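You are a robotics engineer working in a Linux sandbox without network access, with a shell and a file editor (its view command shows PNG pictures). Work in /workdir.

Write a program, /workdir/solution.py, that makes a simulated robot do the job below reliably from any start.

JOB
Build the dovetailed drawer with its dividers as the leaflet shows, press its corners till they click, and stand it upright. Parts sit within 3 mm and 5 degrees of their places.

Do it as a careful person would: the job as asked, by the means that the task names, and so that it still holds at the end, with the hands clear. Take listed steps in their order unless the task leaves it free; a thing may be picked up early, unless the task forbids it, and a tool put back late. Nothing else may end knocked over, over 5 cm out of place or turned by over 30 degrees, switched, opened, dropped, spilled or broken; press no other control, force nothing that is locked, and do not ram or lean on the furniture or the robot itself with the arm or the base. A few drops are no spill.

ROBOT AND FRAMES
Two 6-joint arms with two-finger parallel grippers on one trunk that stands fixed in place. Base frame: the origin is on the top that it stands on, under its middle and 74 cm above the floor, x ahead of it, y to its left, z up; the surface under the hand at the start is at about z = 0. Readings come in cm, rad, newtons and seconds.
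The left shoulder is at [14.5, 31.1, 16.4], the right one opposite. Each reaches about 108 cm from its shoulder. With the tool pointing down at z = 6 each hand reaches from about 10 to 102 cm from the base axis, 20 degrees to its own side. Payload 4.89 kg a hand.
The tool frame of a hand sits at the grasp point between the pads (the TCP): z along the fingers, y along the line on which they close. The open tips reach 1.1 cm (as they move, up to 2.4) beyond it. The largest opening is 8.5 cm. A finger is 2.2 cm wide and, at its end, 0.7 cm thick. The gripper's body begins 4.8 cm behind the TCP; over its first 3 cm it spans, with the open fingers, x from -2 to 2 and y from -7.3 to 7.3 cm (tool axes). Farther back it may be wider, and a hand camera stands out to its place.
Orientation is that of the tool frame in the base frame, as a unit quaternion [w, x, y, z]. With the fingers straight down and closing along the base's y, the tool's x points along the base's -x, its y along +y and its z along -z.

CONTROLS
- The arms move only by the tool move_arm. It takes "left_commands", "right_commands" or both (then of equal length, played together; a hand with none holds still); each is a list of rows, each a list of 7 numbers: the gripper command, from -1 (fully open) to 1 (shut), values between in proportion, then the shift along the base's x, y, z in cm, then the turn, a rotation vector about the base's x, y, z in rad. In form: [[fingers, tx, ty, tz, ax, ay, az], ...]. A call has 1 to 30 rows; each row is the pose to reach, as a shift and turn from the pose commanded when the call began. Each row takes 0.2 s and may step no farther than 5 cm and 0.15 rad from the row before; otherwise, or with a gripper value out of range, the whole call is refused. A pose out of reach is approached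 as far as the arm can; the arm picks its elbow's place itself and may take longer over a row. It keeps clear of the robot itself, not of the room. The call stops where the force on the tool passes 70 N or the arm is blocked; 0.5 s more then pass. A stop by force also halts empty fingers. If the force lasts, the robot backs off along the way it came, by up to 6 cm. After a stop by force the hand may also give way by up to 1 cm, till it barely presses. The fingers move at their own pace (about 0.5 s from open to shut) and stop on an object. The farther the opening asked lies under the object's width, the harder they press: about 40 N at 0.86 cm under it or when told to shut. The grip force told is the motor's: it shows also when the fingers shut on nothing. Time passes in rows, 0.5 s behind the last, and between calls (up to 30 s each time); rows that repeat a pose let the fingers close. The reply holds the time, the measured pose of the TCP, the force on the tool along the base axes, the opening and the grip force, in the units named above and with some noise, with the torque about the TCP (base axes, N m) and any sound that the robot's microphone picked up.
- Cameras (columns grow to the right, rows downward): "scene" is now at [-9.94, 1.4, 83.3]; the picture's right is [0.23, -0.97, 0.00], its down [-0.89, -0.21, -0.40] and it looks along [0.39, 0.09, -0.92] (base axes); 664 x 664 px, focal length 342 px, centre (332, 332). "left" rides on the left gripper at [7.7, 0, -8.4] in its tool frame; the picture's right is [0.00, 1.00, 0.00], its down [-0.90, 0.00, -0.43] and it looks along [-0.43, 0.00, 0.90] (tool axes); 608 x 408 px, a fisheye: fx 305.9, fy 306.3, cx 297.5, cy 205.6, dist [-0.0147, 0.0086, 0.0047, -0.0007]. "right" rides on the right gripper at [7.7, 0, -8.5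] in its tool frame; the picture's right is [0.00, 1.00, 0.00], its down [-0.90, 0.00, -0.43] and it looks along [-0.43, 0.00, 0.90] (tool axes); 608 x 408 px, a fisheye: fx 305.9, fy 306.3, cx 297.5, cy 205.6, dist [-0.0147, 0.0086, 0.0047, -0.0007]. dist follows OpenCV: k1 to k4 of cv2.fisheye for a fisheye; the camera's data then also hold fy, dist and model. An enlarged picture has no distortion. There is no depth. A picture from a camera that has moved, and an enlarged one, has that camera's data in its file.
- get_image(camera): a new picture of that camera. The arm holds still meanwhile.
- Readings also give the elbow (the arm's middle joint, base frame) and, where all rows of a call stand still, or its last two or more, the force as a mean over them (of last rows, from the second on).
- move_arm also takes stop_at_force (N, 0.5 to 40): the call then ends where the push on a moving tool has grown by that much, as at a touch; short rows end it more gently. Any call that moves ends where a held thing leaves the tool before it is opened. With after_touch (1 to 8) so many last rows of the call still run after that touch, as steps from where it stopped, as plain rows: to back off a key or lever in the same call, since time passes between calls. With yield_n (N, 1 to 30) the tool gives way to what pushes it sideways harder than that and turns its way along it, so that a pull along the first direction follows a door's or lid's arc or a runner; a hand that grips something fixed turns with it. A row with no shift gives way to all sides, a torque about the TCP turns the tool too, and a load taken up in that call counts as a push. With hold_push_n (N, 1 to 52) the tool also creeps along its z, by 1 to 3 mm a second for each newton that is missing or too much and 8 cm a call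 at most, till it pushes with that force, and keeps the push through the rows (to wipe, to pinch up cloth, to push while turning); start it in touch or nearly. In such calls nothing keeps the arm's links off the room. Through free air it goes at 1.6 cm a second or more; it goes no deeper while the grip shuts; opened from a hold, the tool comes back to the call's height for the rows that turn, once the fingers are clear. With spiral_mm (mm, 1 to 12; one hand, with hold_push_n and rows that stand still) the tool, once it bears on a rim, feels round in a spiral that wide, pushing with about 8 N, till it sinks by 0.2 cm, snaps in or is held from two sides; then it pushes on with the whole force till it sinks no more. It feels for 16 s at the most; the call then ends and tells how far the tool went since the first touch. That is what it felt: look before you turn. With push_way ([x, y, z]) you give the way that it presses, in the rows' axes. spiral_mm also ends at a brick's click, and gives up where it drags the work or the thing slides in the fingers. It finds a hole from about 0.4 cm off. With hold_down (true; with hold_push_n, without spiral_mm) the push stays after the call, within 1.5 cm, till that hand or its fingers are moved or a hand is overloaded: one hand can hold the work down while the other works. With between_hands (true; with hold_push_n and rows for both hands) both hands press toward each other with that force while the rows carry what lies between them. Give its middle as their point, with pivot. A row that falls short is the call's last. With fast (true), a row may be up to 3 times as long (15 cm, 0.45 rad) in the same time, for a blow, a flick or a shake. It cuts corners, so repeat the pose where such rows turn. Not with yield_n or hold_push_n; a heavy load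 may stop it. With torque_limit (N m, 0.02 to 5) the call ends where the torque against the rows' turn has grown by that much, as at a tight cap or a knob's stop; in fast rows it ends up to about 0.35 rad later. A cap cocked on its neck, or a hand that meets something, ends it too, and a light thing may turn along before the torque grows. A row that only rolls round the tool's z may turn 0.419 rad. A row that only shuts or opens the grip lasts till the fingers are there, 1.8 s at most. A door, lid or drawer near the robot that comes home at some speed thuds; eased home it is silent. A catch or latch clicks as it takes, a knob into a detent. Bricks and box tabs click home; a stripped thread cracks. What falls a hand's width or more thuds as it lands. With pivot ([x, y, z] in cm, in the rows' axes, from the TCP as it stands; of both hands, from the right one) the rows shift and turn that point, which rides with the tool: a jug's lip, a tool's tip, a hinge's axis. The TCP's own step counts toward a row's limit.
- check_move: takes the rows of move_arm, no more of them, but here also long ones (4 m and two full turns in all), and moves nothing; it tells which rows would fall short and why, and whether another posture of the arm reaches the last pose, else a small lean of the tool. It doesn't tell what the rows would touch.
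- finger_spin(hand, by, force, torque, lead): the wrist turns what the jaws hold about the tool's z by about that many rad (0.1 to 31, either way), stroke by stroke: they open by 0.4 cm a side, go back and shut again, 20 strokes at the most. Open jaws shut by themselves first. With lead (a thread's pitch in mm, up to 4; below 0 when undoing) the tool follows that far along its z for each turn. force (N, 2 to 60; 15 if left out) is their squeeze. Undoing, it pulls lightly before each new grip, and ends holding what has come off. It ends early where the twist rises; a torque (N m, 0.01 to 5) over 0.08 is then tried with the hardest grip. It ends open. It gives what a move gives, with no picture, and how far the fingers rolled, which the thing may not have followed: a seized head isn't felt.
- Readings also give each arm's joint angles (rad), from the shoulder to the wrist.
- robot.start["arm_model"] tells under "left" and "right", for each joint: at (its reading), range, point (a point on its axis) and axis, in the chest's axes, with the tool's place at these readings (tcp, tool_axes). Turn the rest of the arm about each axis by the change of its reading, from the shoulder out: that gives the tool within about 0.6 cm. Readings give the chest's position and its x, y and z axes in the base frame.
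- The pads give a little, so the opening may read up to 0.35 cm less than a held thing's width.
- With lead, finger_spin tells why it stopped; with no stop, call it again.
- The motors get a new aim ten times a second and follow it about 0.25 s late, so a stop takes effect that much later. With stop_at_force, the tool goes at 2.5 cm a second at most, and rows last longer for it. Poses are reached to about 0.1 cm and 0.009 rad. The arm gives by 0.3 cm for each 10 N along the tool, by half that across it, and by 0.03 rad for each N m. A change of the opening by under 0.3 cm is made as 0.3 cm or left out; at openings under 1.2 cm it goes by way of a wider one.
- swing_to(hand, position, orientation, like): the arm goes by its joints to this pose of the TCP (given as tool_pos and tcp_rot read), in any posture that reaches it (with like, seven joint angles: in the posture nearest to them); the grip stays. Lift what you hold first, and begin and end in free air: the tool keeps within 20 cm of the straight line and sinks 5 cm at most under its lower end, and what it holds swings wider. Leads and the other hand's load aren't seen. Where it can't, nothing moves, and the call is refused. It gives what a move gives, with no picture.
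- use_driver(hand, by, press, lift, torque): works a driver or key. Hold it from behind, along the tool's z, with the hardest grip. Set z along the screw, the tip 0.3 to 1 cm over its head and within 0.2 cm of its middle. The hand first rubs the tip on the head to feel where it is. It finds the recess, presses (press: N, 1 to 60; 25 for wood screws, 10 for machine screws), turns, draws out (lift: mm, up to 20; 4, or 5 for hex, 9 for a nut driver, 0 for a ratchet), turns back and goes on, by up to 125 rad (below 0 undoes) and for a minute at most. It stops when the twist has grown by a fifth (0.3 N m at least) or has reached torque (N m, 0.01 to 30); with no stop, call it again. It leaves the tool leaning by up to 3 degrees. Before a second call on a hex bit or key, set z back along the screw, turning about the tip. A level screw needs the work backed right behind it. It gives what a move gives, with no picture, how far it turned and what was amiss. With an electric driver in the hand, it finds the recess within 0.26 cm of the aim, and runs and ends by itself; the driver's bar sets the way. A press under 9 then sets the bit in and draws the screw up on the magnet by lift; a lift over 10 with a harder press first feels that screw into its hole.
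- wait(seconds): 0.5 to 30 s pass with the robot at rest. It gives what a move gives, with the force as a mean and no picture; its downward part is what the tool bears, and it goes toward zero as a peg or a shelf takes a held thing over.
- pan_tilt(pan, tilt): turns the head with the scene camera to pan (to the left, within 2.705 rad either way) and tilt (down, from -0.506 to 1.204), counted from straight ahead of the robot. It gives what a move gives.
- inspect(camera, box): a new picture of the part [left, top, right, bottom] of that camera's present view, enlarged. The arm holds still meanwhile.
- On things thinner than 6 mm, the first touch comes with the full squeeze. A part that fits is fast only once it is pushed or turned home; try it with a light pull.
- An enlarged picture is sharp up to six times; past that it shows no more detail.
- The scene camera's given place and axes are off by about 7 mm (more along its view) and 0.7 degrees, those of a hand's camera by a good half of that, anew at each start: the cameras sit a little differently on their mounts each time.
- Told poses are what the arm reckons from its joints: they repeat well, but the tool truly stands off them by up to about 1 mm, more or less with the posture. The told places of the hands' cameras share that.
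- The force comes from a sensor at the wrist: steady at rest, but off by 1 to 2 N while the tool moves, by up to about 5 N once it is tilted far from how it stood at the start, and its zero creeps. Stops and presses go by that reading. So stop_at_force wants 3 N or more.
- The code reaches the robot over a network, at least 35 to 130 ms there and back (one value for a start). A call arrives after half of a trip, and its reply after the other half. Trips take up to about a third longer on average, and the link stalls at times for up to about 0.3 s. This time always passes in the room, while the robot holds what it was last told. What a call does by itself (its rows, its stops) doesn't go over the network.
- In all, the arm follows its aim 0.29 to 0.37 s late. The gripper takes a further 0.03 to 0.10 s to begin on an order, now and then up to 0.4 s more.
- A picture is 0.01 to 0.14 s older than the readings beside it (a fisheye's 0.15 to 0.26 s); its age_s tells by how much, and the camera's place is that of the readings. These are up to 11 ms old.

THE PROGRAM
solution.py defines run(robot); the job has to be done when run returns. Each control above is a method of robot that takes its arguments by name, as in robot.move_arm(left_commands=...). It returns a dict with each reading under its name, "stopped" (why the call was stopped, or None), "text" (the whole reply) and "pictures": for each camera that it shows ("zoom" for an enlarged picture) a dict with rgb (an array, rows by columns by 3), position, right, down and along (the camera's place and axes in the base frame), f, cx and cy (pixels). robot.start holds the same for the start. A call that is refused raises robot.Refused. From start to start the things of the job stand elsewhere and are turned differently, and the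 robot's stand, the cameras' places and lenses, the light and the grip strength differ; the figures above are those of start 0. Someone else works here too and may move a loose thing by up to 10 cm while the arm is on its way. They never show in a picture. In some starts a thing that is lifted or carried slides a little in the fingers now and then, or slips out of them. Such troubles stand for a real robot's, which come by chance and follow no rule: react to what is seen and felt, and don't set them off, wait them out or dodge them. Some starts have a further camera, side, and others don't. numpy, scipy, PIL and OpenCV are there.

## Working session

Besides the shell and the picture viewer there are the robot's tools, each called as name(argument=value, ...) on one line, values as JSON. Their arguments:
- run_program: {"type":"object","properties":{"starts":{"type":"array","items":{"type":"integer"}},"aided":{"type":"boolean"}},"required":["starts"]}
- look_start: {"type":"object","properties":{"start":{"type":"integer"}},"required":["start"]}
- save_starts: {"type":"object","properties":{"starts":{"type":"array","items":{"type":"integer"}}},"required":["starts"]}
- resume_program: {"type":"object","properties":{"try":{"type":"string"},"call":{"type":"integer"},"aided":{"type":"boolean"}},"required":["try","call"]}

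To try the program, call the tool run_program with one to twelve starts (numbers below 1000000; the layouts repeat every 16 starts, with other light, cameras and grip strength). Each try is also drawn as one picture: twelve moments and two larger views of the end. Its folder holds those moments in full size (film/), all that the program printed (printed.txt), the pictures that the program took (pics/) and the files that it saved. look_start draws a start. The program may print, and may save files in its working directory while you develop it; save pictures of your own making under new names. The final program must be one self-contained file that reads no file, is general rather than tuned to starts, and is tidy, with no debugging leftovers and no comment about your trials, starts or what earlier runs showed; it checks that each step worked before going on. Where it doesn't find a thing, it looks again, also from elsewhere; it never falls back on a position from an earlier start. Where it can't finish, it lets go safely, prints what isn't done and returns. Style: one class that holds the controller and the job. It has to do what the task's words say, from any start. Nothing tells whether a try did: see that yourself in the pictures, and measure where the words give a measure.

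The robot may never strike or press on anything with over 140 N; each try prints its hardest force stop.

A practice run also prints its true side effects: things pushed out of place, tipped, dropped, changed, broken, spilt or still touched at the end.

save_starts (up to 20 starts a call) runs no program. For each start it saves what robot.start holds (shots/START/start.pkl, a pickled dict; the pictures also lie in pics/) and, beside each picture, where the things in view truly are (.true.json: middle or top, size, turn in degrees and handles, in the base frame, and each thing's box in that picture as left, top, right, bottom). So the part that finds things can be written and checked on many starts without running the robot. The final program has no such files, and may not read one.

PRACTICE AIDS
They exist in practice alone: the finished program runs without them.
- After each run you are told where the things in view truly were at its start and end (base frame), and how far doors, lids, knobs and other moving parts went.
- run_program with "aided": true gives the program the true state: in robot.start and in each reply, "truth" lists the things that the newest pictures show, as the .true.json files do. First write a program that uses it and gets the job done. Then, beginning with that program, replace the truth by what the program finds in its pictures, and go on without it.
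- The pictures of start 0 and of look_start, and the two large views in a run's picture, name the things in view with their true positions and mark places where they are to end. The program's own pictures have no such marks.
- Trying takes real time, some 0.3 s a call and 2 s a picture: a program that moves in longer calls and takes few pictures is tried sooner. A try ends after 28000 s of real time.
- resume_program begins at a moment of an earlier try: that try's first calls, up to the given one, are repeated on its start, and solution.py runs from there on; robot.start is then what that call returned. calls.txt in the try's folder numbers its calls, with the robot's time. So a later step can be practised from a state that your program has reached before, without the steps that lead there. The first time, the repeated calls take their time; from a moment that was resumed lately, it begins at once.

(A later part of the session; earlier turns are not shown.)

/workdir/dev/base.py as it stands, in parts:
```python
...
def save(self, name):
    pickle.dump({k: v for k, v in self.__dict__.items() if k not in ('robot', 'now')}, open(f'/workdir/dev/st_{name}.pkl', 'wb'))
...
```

run_program(starts=[152,153,154,155,156,157,158,159,160,161,162,163])

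```text
start 152: the program ran to its end; ended at 1035 s after 412 calls; force stops 0; side effects: none; picture: runs/067_start152/film.png
truly, at the start (base frame, cm): left drawer side middle [33.0, -17.6, 0.7], turned -48.0 degrees; drawer bottom middle [43.7, -47.2, 9.9], turned 92.0 degrees; long divider middle [24.2, -32.0, 2.9], turned -4.0 degrees; short divider middle [23.7, -39.6, 2.9], turned -4.0 degrees; long divider middle [24.0, -35.8, 2.9], turned -4.0 degrees; short divider middle [24.8, -43.5, 2.9], turned -4.0 degrees; drawer front middle [16.4, 10.4, 1.5], turned -88.0 degrees; drawer back middle [23.0, 19.9, 0.5], turned -93.0 degrees; right drawer side middle [25.9, 30.3, 0.5], turned 174.0 degrees; drawer leaflet middle [62.8, -11.0, 13.3], turned -97.0 degrees; bottom holder middle [43.5, -47.2, 1.7], turned 2.0 degrees; board holder middle [23.9, -37.7, 1.4], turned -94.0 degrees
truly, at the end (base frame, cm): left drawer side middle [30.3, -6.0, 3.0], turned 20.0 degrees; drawer bottom middle [33.6, -14.3, 1.4], turned 20.0 degrees; long divider middle [32.6, -11.6, 3.5], turned -160.0 degrees; short divider middle [30.6, -15.4, 3.5], turned -70.0 degrees; long divider middle [34.5, -17.1, 3.5], turned -160.0 degrees; short divider middle [36.6, -13.3, 3.5], turned -70.0 degrees; drawer front middle [23.4, -18.0, 3.0], turned 20.0 degrees; drawer back middle [42.8, -11.0, 3.0], turned 20.0 degrees; right drawer side middle [36.4, -22.9, 3.0], turned 20.0 degrees; bottom holder middle [43.5, -47.2, 1.7], turned 2.0 degrees; board holder middle [23.9, -37.7, 1.4], turned -94.0 degrees
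The drawer is built and stands upright.

start 153: the program ran to its end; ended at 1004 s after 402 calls; force stops 0; side effects: none; picture: runs/067_start153/film.png
truly, at the start (base frame, cm): left drawer side middle [30.2, 11.6, 0.7], turned 166.0 degrees; drawer bottom middle [49.0, -22.2, 9.9], turned 97.0 degrees; long divider middle [20.3, -14.4, 2.9], turned 1.0 degrees; short divider middle [20.5, -22.0, 2.9], turned 1.0 degrees; long divider middle [20.4, -18.2, 2.9], turned 1.0 degrees; short divider middle [20.5, -25.8, 2.9], turned 1.0 degrees; drawer front middle [37.6, 32.6, 1.5], turned -82.0 degrees; drawer back middle [31.9, 41.6, 0.5], turned -94.0 degrees; right drawer side middle [38.0, 52.8, 0.5], turned -163.0 degrees; drawer leaflet middle [64.3, 14.2, 13.3], turned -92.0 degrees; bottom holder middle [48.8, -22.3, 1.7], turned 7.0 degrees; carpenter pencil middle [70.0, 52.0, 0.4], turned 75.0 degrees
truly, at the end (base frame, cm): left drawer side middle [29.2, 11.6, 3.0], turned 0.0 degrees; drawer bottom middle [29.4, 2.7, 1.4], turned 0.0 degrees; long divider middle [29.3, 5.5, 3.5], turned 0.0 degrees; short divider middle [26.1, 2.7, 3.5], turned -90.0 degrees; long divider middle [29.3, -0.3, 3.5], turned 0.0 degrees; short divider middle [32.5, 2.6, 3.5], turned -90.0 degrees; drawer front middle [18.6, 2.7, 3.0], turned 0.0 degrees; drawer back middle [39.2, 2.6, 3.0], turned 0.0 degrees; right drawer side middle [29.1, -6.4, 3.0], turned 0.0 degrees
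266 s: the front slipped out of the fingers
The drawer is built and stands upright.

start 154: the program ran to its end; ended at 1019 s after 410 calls; force stops 0; side effects: none; picture: runs/067_start154/film.png
truly, at the start (base frame, cm): left drawer side middle [32.5, 14.3, 0.7], turned 119.0 degrees; drawer bottom middle [53.3, -12.1, 9.9], turned 118.0 degrees; long divider middle [31.9, -6.1, 2.9], turned -21.0 degrees; short divider middle [29.2, -13.2, 2.9], turned -21.0 degrees; long divider middle [30.6, -9.6, 2.9], turned -21.0 degrees; short divider middle [27.8, -16.7, 2.9], turned -21.0 degrees; drawer front middle [27.4, 42.9, 1.5], turned -83.0 degrees; drawer back middle [31.0, 54.3, 0.5], turned -86.0 degrees; right drawer side middle [25.0, 70.8, 0.5], turned -75.0 degrees; drawer leaflet middle [61.4, 28.8, 13.3], turned -71.0 degrees; bottom holder middle [53.1, -12.2, 1.7], turned 28.0 degrees; board holder middle [29.9, -11.4, 1.4], turned -111.0 degrees
truly, at the end (base frame, cm): left drawer side middle [34.0, 21.9, 3.0], turned 30.0 degrees; drawer bottom middle [38.7, 14.3, 1.4], turned -150.0 degrees; long divider middle [37.2, 16.7, 3.5], turned -150.0 degrees; short divider middle [35.8, 12.6, 3.5], turned -60.0 degrees; long divider middle [40.1, 11.7, 3.5], turned 30.0 degrees; short divider middle [41.4, 15.8, 3.5], turned 120.0 degrees; drawer front middle [29.3, 8.8, 3.0], turned 30.0 degrees; drawer back middle [47.1, 19.1, 3.0], turned 30.0 degrees; right drawer side middle [42.9, 6.3, 3.0], turned 30.0 degrees
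The drawer is built and stands upright.

start 155: the program ran to its end; ended at 954 s after 374 calls; force stops 0; side effects: none; picture: runs/067_start155/film.png
truly, at the start (base frame, cm): left drawer side middle [39.6, 14.1, 0.7], turned -70.0 degrees; drawer bottom middle [43.7, -19.8, 9.9], turned 90.0 degrees; long divider middle [19.0, -13.3, 2.9], turned 33.0 degrees; short divider middle [23.1, -19.7, 2.9], turned 33.0 degrees; long divider middle [21.0, -16.5, 2.9], turned 33.0 degrees; short divider middle [25.2, -22.8, 2.9], turned 33.0 degrees; drawer front middle [34.0, 30.8, 1.5], turned -87.0 degrees; drawer back middle [25.6, 41.1, 0.5], turned -105.0 degrees; right drawer side middle [27.5, 59.1, 0.5], turned -87.0 degrees; drawer leaflet middle [66.6, 8.5, 13.3], turned -87.0 degrees; bottom holder middle [43.5, -19.8, 1.7], turned 0.0 degrees; carpenter pencil middle [70.0, 52.0, 0.4], turned 75.0 degrees
truly, at the end (base frame, cm): left drawer side middle [36.6, 13.0, 3.0], turned -70.0 degrees; drawer bottom middle [28.2, 9.9, 1.4], turned -70.0 degrees; long divider middle [30.9, 10.8, 3.5], turned -70.0 degrees; short divider middle [27.1, 12.8, 3.5], turned -160.0 degrees; long divider middle [25.4, 8.8, 3.5], turned 110.0 degrees; short divider middle [29.3, 6.8, 3.5], turned -160.0 degrees; drawer front middle [24.5, 19.9, 3.0], turned -70.0 degrees; drawer back middle [31.5, 0.6, 3.0], turned -70.0 degrees; right drawer side middle [19.6, 6.9, 3.0], turned -70.0 degrees
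The drawer is built and stands upright.

start 156: the program ran to its end; ended at 1245 s after 483 calls; force stops 0; side effects: none; picture: runs/067_start156/film.png
truly, at the start (base frame, cm): left drawer side middle [46.2, -16.3, 0.7], turned -142.0 degrees; drawer bottom middle [50.9, -41.3, 9.9], turned 75.0 degrees; long divider middle [22.2, -30.2, 2.9], turned 17.0 degrees; short divider middle [24.4, -37.4, 2.9], turned 17.0 degrees; long divider middle [23.3, -33.8, 2.9], turned 17.0 degrees; short divider middle [25.5, -41.1, 2.9], turned 17.0 degrees; drawer front middle [30.7, 11.5, 1.5], turned -93.0 degrees; drawer back middle [26.6, 25.0, 0.5], turned -98.0 degrees; right drawer side middle [26.3, 36.8, 0.5], turned -16.0 degrees; drawer leaflet middle [70.1, -7.5, 13.3], turned -90.0 degrees; bottom holder middle [50.6, -41.3, 1.7], turned -15.0 degrees; carpenter pencil middle [70.0, 32.0, 0.4], turned 75.0 degrees
truly, at the end (base frame, cm): left drawer side middle [32.4, -3.4, 3.0], turned -11.0 degrees; drawer bottom middle [30.9, -12.2, 1.4], turned -11.0 degrees; long divider middle [31.5, -9.4, 3.5], turned 169.0 degrees; short divider middle [27.8, -11.7, 3.5], turned -101.0 degrees; long divider middle [30.4, -15.1, 3.5], turned 169.0 degrees; short divider middle [34.1, -12.8, 3.5], turned -100.0 degrees; drawer front middle [20.3, -10.3, 3.0], turned -11.0 degrees; drawer back middle [40.5, -14.1, 3.0], turned -11.0 degrees; right drawer side middle [29.0, -21.1, 3.0], turned -11.0 degrees; bottom holder middle [50.7, -41.3, 1.7], turned -15.0 degrees; board holder middle [23.8, -35.6, 1.4], turned -73.0 degrees
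840 s: the second long divider does not go in
864 s: the second long divider has slid in the fingers
937 s: the second long divider does not go in
963 s: the second long divider has slid in the fingers
The drawer is built and stands upright.

start 157: the program ran to its end; ended at 1027 s after 398 calls; force stops 0; side effects: none; picture: runs/067_start157/film.png
truly, at the start (base frame, cm): left drawer side middle [27.2, -8.1, 0.7], turned -54.0 degrees; drawer bottom middle [58.8, -26.8, 9.9], turned 110.0 degrees; long divider middle [25.0, -24.7, 2.9], turned 22.0 degrees; short divider middle [27.9, -31.8, 2.9], turned 22.0 degrees; long divider middle [26.5, -28.3, 2.9], turned 22.0 degrees; short divider middle [29.4, -35.3, 2.9], turned 22.0 degrees; drawer front middle [22.5, 19.6, 1.5], turned -84.0 degrees; drawer back middle [23.7, 29.5, 0.5], turned -96.0 degrees; right drawer side middle [37.8, 43.2, 0.5], turned -153.0 degrees; bottom holder middle [58.6, -26.9, 1.7], turned 20.0 degrees; drawer leaflet middle [64.3, 10.7, 13.3], turned -84.0 degrees; carpenter pencil middle [70.0, 42.0, 0.4], turned 75.0 degrees; board holder middle [27.2, -30.0, 1.4], turned -68.0 degrees
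truly, at the end (base frame, cm): left drawer side middle [31.9, 5.8, 3.0], turned -1.0 degrees; drawer bottom middle [32.1, -3.2, 1.4], turned 0.0 degrees; long divider middle [32.1, -0.3, 3.5], turned 179.0 degrees; short divider middle [28.9, -3.2, 3.5], turned -91.0 degrees; long divider middle [32.1, -6.1, 3.5], turned 179.0 degrees; short divider middle [35.3, -3.3, 3.5], turned -91.0 degrees; drawer front middle [21.3, -3.2, 3.0], turned -1.0 degrees; drawer back middle [41.9, -3.3, 3.0], turned -1.0 degrees; right drawer side middle [31.8, -12.3, 3.0], turned -1.0 degrees
The drawer is built and stands upright.

start 158: the program ran to its end; ended at 1273 s after 489 calls; force stops 0; side effects: none; picture: runs/067_start158/film.png
truly, at the start (base frame, cm): left drawer side middle [34.8, 12.9, 0.7], turned 162.0 degrees; drawer bottom middle [48.8, -13.2, 9.9], turned 74.0 degrees; long divider middle [20.7, 2.1, 2.9], turned -1.0 degrees; short divider middle [20.5, -5.5, 2.9], turned -1.0 degrees; long divider middle [20.6, -1.7, 2.9], turned -1.0 degrees; short divider middle [20.5, -9.3, 2.9], turned -1.0 degrees; drawer front middle [24.1, 41.5, 1.5], turned -88.0 degrees; drawer back middle [30.8, 50.7, 0.5], turned -92.0 degrees; right drawer side middle [24.8, 65.9, 0.5], turned 128.0 degrees; bottom holder middle [48.6, -13.2, 1.7], turned -16.0 degrees; drawer leaflet middle [68.0, 25.4, 13.3], turned -92.0 degrees; board holder middle [20.6, -3.6, 1.4], turned -91.0 degrees
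truly, at the end (base frame, cm): left drawer side middle [35.7, 21.0, 3.0], turned 30.0 degrees; drawer bottom middle [40.5, 13.4, 1.4], turned 30.0 degrees; long divider middle [38.9, 15.8, 3.5], turned -150.0 degrees; short divider middle [37.6, 11.7, 3.5], turned -60.0 degrees; long divider middle [41.9, 10.8, 3.5], turned -150.0 degrees; short divider middle [43.1, 15.0, 3.5], turned -60.0 degrees; drawer front middle [31.1, 7.9, 3.0], turned 30.0 degrees; drawer back middle [48.9, 18.2, 3.0], turned 30.0 degrees; right drawer side middle [44.8, 5.4, 3.0], turned 30.0 degrees
434 s: the bottom does not go in
803 s: the first long divider does not go in
836 s: the first long divider has slid in the fingers
944 s: the second long divider slipped out of the fingers
The drawer is built and stands upright.

start 159: the program ran to its end; ended at 1006 s after 414 calls; force stops 0; side effects: none; picture: runs/067_start159/film.png
truly, at the start (base frame, cm): left drawer side middle [34.9, -4.2, 0.7], turned -20.0 degrees; drawer bottom middle [48.2, -26.6, 9.9], turned 71.0 degrees; long divider middle [28.9, -25.0, 2.9], turned 10.0 degrees; short divider middle [30.2, -32.5, 2.9], turned 10.0 degrees; long divider middle [29.5, -28.8, 2.9], turned 10.0 degrees; short divider middle [30.8, -36.3, 2.9], turned 10.0 degrees; drawer front middle [34.4, 21.0, 1.5], turned -99.0 degrees; drawer back middle [30.0, 30.5, 0.5], turned -90.0 degrees; right drawer side middle [34.1, 45.7, 0.5], turned -65.0 degrees; drawer leaflet middle [69.5, -7.9, 13.3], turned -89.0 degrees; bottom holder middle [48.0, -26.5, 1.7], turned -19.0 degrees; carpenter pencil middle [70.0, 42.0, 0.4], turned 75.0 degrees; board holder middle [29.8, -30.7, 1.4], turned -80.0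 degrees
truly, at the end (base frame, cm): left drawer side middle [30.0, 5.8, 3.0], turned 0.0 degrees; drawer bottom middle [30.1, -3.2, 1.4], turned 180.0 degrees; long divider middle [30.2, -0.3, 3.5], turned 0.0 degrees; short divider middle [27.1, -3.2, 3.5], turned 90.0 degrees; long divider middle [30.2, -6.1, 3.5], turned 0.0 degrees; short divider middle [33.4, -3.2, 3.5], turned 90.0 degrees; drawer front middle [19.4, -3.2, 3.0], turned 0.0 degrees; drawer back middle [40.0, -3.3, 3.0], turned 0.0 degrees; right drawer side middle [30.0, -12.3, 3.0], turned 0.0 degrees
177 s: the back slipped out of the fingers
The drawer is built and stands upright.

start 160: the program ran to its end; ended at 998 s after 401 calls; force stops 0; side effects: none; picture: runs/067_start160/film.png
truly, at the start (base frame, cm): left drawer side middle [31.9, 9.3, 0.7], turned 156.0 degrees; drawer bottom middle [45.2, -27.3, 9.9], turned 101.0 degrees; long divider middle [21.2, -14.1, 2.9], turned 13.0 degrees; short divider middle [22.8, -21.5, 2.9], turned 13.0 degrees; long divider middle [22.0, -17.8, 2.9], turned 13.0 degrees; short divider middle [23.7, -25.2, 2.9], turned 13.0 degrees; drawer front middle [30.4, 31.5, 1.5], turned -86.0 degrees; drawer back middle [29.2, 40.9, 0.5], turned -84.0 degrees; right drawer side middle [25.7, 57.0, 0.5], turned 140.0 degrees; drawer leaflet middle [62.9, 20.1, 13.3], turned -76.0 degrees; bottom holder middle [45.0, -27.3, 1.7], turned 11.0 degrees; carpenter pencil middle [70.0, 52.0, 0.4], turned 75.0 degrees; board holder middle [22.4, -19.6, 1.4], turned -77.0 degrees
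truly, at the end (base frame, cm): left drawer side middle [34.5, 14.7, 3.0], turned 9.0 degrees; drawer bottom middle [36.2, 6.0, 1.4], turned 9.0 degrees; long divider middle [35.8, 8.8, 3.5], turned -170.0 degrees; short divider middle [33.1, 5.4, 3.5], turned 99.0 degrees; long divider middle [36.7, 3.0, 3.5], turned 9.0 degrees; short divider middle [39.4, 6.5, 3.5], turned -81.0 degrees; drawer front middle [25.6, 4.1, 3.0], turned 9.0 degrees; drawer back middle [45.9, 7.5, 3.0], turned 9.0 degrees; right drawer side middle [37.5, -3.0, 3.0], turned 9.0 degrees
The drawer is built and stands upright.

start 161: the program ran to its end; ended at 1012 s after 396 calls; force stops 0; side effects: none; picture: runs/067_start161/film.png
truly, at the start (base frame, cm): left drawer side middle [30.3, -2.9, 0.7], turned 150.0 degrees; drawer bottom middle [60.8, -25.2, 9.9], turned 69.0 degrees; long divider middle [21.0, -24.7, 2.9], turned 19.0 degrees; short divider middle [23.4, -31.9, 2.9], turned 19.0 degrees; long divider middle [22.2, -28.3, 2.9], turned 19.0 degrees; short divider middle [24.6, -35.5, 2.9], turned 19.0 degrees; drawer front middle [21.7, 22.0, 1.5], turned -93.0 degrees; drawer back middle [37.2, 33.0, 0.5], turned -90.0 degrees; right drawer side middle [29.7, 46.4, 0.5], turned 166.0 degrees; bottom holder middle [60.6, -25.1, 1.7], turned -21.0 degrees; carpenter pencil middle [70.0, 42.0, 0.4], turned 75.0 degrees; drawer leaflet middle [66.7, 7.1, 13.3], turned -88.0 degrees
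truly, at the end (base frame, cm): left drawer side middle [31.4, 6.9, 3.0], turned -10.0 degrees; drawer bottom middle [30.0, -1.9, 1.4], turned 170.0 degrees; long divider middle [30.5, 0.9, 3.5], turned 170.0 degrees; short divider middle [26.9, -1.4, 3.5], turned -100.0 degrees; long divider middle [29.5, -4.8, 3.5], turned 170.0 degrees; short divider middle [33.2, -2.5, 3.5], turned -100.0 degrees; drawer front middle [19.4, -0.1, 3.0], turned -10.0 degrees; drawer back middle [39.6, -3.7, 3.0], turned -10.0 degrees; right drawer side middle [28.2, -10.8, 3.0], turned -10.0 degrees
248 s: the front is not where it was
The drawer is built and stands upright.

start 162: the program ran to its end; ended at 1068 s after 422 calls; force stops 0; side effects: none; picture: runs/067_start162/film.png
truly, at the start (base frame, cm): left drawer side middle [19.2, 12.4, 0.7], turned 145.0 degrees; drawer bottom middle [53.7, -24.0, 9.9], turned 65.0 degrees; long divider middle [23.3, -14.7, 2.9], turned -27.0 degrees; short divider middle [19.9, -21.5, 2.9], turned -27.0 degrees; long divider middle [21.6, -18.1, 2.9], turned -27.0 degrees; short divider middle [18.2, -24.9, 2.9], turned -27.0 degrees; drawer front middle [29.1, 30.6, 1.5], turned -84.0 degrees; drawer back middle [32.0, 43.9, 0.5], turned -86.0 degrees; right drawer side middle [28.7, 60.7, 0.5], turned 156.0 degrees; drawer leaflet middle [66.2, 19.6, 13.3], turned -87.0 degrees; carpenter pencil middle [70.0, 52.0, 0.4], turned 75.0 degrees; bottom holder middle [53.5, -23.9, 1.7], turned -25.0 degrees
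truly, at the end (base frame, cm): left drawer side middle [30.4, 14.0, 3.0], turned 10.0 degrees; drawer bottom middle [32.1, 5.2, 1.4], turned 10.0 degrees; long divider middle [31.7, 8.0, 3.5], turned 10.0 degrees; short divider middle [29.0, 4.6, 3.5], turned 100.0 degrees; long divider middle [32.7, 2.3, 3.5], turned 10.0 degrees; short divider middle [35.3, 5.7, 3.5], turned -80.0 degrees; drawer front middle [21.5, 3.3, 3.0], turned 10.0 degrees; drawer back middle [41.8, 6.8, 3.0], turned 10.0 degrees; right drawer side middle [33.5, -3.8, 3.0], turned 10.0 degrees
894 s: the first short divider does not go in
The drawer is built and stands upright.

start 163: the program ran to its end; ended at 973 s after 388 calls; force stops 0; side effects: none; picture: runs/067_start163/film.png
truly, at the start (base frame, cm): left drawer side middle [32.9, -4.4, 0.7], turned -129.0 degrees; drawer bottom middle [44.2, -34.5, 9.9], turned 93.0 degrees; long divider middle [24.9, -25.2, 2.9], turned 29.0 degrees; short divider middle [28.6, -31.9, 2.9], turned 29.0 degrees; long divider middle [26.8, -28.5, 2.9], turned 29.0 degrees; short divider middle [30.5, -35.2, 2.9], turned 29.0 degrees; drawer front middle [23.8, 22.1, 1.5], turned -91.0 degrees; drawer back middle [25.3, 34.8, 0.5], turned -77.0 degrees; right drawer side middle [37.2, 46.9, 0.5], turned 172.0 degrees; drawer leaflet middle [63.3, -0.8, 13.3], turned -96.0 degrees; bottom holder middle [44.0, -34.5, 1.7], turned 3.0 degrees; carpenter pencil middle [70.0, 42.0, 0.4], turned 75.0 degrees; board holder middle [27.7, -30.2, 1.4], turned -61.0 degrees
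truly, at the end (base frame, cm): left drawer side middle [30.6, 7.0, 3.0], turned -11.0 degrees; drawer bottom middle [29.1, -1.9, 1.4], turned -11.0 degrees; long divider middle [29.6, 1.0, 3.5], turned 168.0 degrees; short divider middle [25.9, -1.2, 3.5], turned -101.0 degrees; long divider middle [28.4, -4.7, 3.5], turned -12.0 degrees; short divider middle [32.1, -2.5, 3.5], turned 78.0 degrees; drawer front middle [18.4, 0.2, 3.0], turned -11.0 degrees; drawer back middle [38.6, -3.8, 3.0], turned -11.0 degrees; right drawer side middle [27.1, -10.7, 3.0], turned -11.0 degrees; bottom holder middle [44.0, -34.5, 1.7], turned 3.0 degrees
The drawer is built and stands upright.
```

```bash
cd /workdir; md5sum solution.py runs/067_start163/solution.py; cat > dev/t43.py <<'E'
import numpy as np
# left, bottom, long, short, long, short, front, back, right (x y of the true middles at the end)
D={152:"30.3 -6.0 33.6 -14.3 32.6 -11.6 30.6 -15.4 34.5 -17.1 36.6 -13.3 23.4 -18.0 42.8 -11.0 36.4 -22.9",
153:"29.2 11.6 29.4 2.7 29.3 5.5 26.1 2.7 29.3 -0.3 32.5 2.6 18.6 2.7 39.2 2.6 29.1 -6.4",
154:"34.0 21.9 38.7 14.3 37.2 16.7 35.8 12.6 40.1 11.7 41.4 15.8 29.3 8.8 47.1 19.1 42.9 6.3",
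155:"36.6 13.0 28.2 9.9 30.9 10.8 27.1 12.8 25.4 8.8 29.3 6.8 24.5 19.9 31.5 0.6 19.6 6.9",
156:"32.4 -3.4 30.9 -12.2 31.5 -9.4 27.8 -11.7 30.4 -15.1 34.1 -12.8 20.3 -10.3 40.5 -14.1 29.0 -21.1",
157:"31.9 5.8 32.1 -3.2 32.1 -0.3 28.9 -3.2 32.1 -6.1 35.3 -3.3 21.3 -3.2 41.9 -3.3 31.8 -12.3",
158:"35.7 21.0 40.5 13.4 38.9 15.8 37.6 11.7 41.9 10.8 43.1 15.0 31.1 7.9 48.9 18.2 44.8 5.4",
159:"30.0 5.8 30.1 -3.2 30.2 -0.3 27.1 -3.2 30.2 -6.1 33.4 -3.2 19.4 -3.2 40.0 -3.3 30.0 -12.3",
160:"34.5 14.7 36.2 6.0 35.8 8.8 33.1 5.4 36.7 3.0 39.4 6.5 25.6 4.1 45.9 7.5 37.5 -3.0",
161:"31.4 6.9 30.0 -1.9 30.5 0.9 26.9 -1.4 29.5 -4.8 33.2 -2.5 19.4 -0.1 39.6 -3.7 28.2 -10.8",
162:"30.4 14.0 32.1 5.2 31.7 8.0 29.0 4.6 32.7 2.3 35.3 5.7 21.5 3.3 41.8 6.8 33.5 -3.8",
163:"30.6 7.0 29.1 -1.9 29.6 1.0 25.9 -1.2 28.4 -4.7 32.1 -2.5 18.4 0.2 38.6 -3.8 27.1 -10.7"}
M=np.array([-0.2+9j,0,2.89j,-3.2,-2.89j,3.2,-10.8,9.8,-0.2-9j])
for k,s in D.items():
    p=np.array(s.split(),float).reshape(-1,2)@[1,1j]; a,b=p-p.mean(),M-M.mean(); r=(a*b.conj()).sum(); r/=abs(r)
    print(k,'worst offset %.2f cm'%abs(a-r*b).max(),'sides apart %.2f'%abs(p[0]-p[8]))
E
python3 dev/t43.py; ls runs/067_start152 runs/067_start152/film; python3 - <<'E'
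import glob
from PIL import Image
M=Image.new('RGB',(1280,960))
for k,r in enumerate(sorted(glob.glob('/workdir/runs/067_*'))):
    f=sorted(glob.glob(r+'/pics/*.png'))
    im=Image.open(f[-1]).convert('RGB'); im.thumbnail((320,320)); M.paste(im,((k%4)*320,(k//4)*320))
M.save('/workdir/pics/ends067.png')
E
```

```text
6b0fb2da42b699291967a1f48df0c386  solution.py
6b0fb2da42b699291967a1f48df0c386  runs/067_start163/solution.py
152 worst offset 0.06 cm sides apart 17.97
153 worst offset 0.09 cm sides apart 18.00
154 worst offset 0.11 cm sides apart 17.96
155 worst offset 0.10 cm sides apart 18.06
156 worst offset 0.07 cm sides apart 18.02
157 worst offset 0.08 cm sides apart 18.10
158 worst offset 0.12 cm sides apart 18.06
159 worst offset 0.10 cm sides apart 18.10
160 worst offset 0.09 cm sides apart 17.95
161 worst offset 0.06 cm sides apart 17.99
162 worst offset 0.07 cm sides apart 18.07
163 worst offset 0.08 cm sides apart 18.04
runs/067_start152:
calls.txt
film
film.png
pics
printed.txt
solution.py

runs/067_start152/film:
00_0s.png
01_22s.png
02_95s.png
03_126s.png
04_185s.png
05_237s.png
06_341s.png
07_428s.png
08_589s.png
09_736s.png
10_968s.png
11_1035s.png
```

View /workdir/pics/ends067.png

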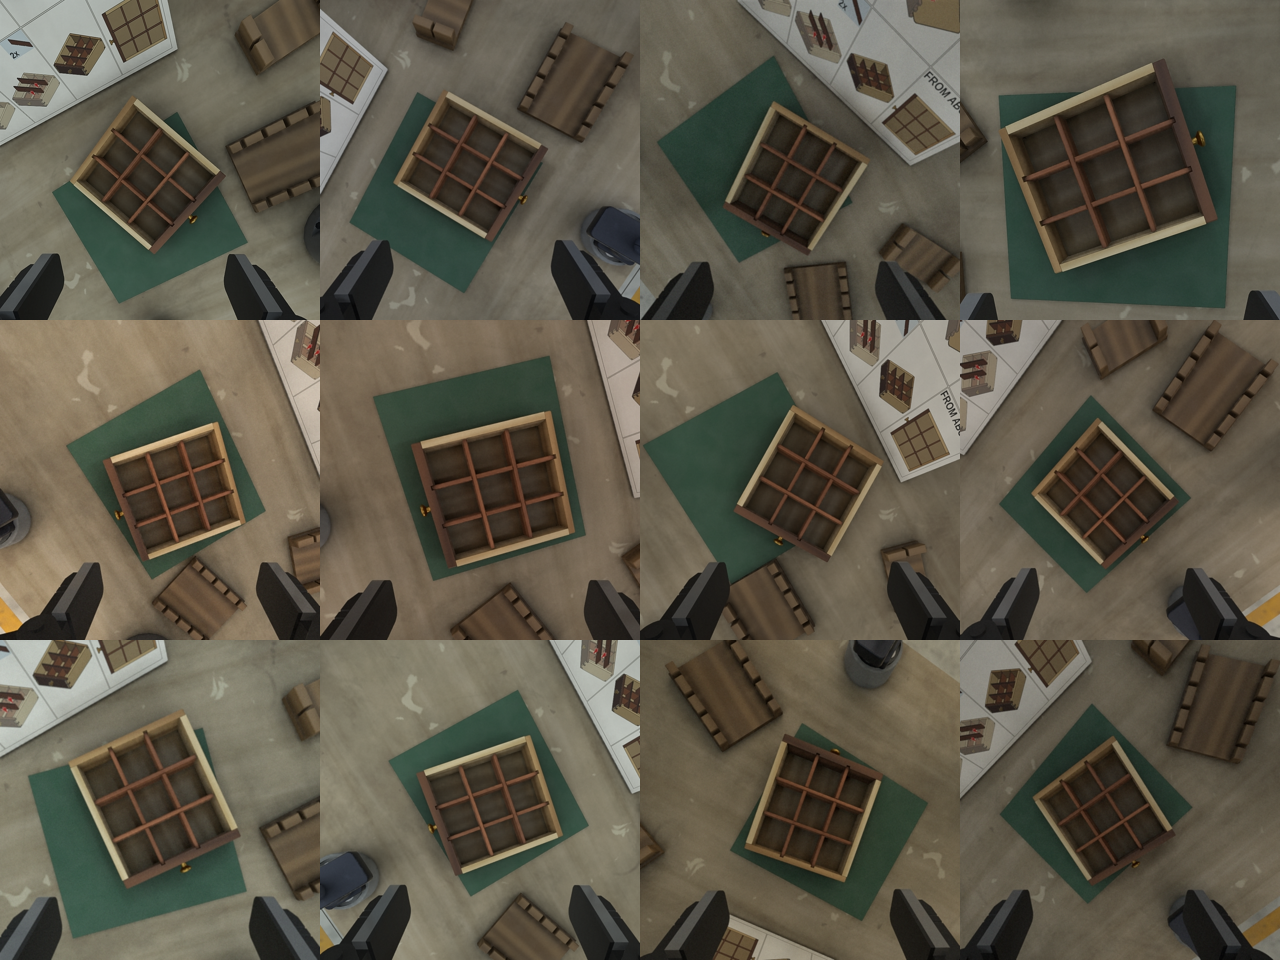

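```bash
cd /workdir && md5sum solution.py dev/solution_067.py && python3 -m py_compile solution.py && echo compiled && wc -l solution.py && grep -nE "open\(|imwrite|imread|pickle|truth|np\.load|np\.save|\.save\(" solution.py; grep -nE "^class |^def run" solution.py
```

```text
6b0fb2da42b699291967a1f48df0c386  solution.py
6b0fb2da42b699291967a1f48df0c386  dev/solution_067.py
compiled
1996 solution.py
945:class Trouble(Exception):
949:class DrawerBuilder:
1995:def run(robot):
```

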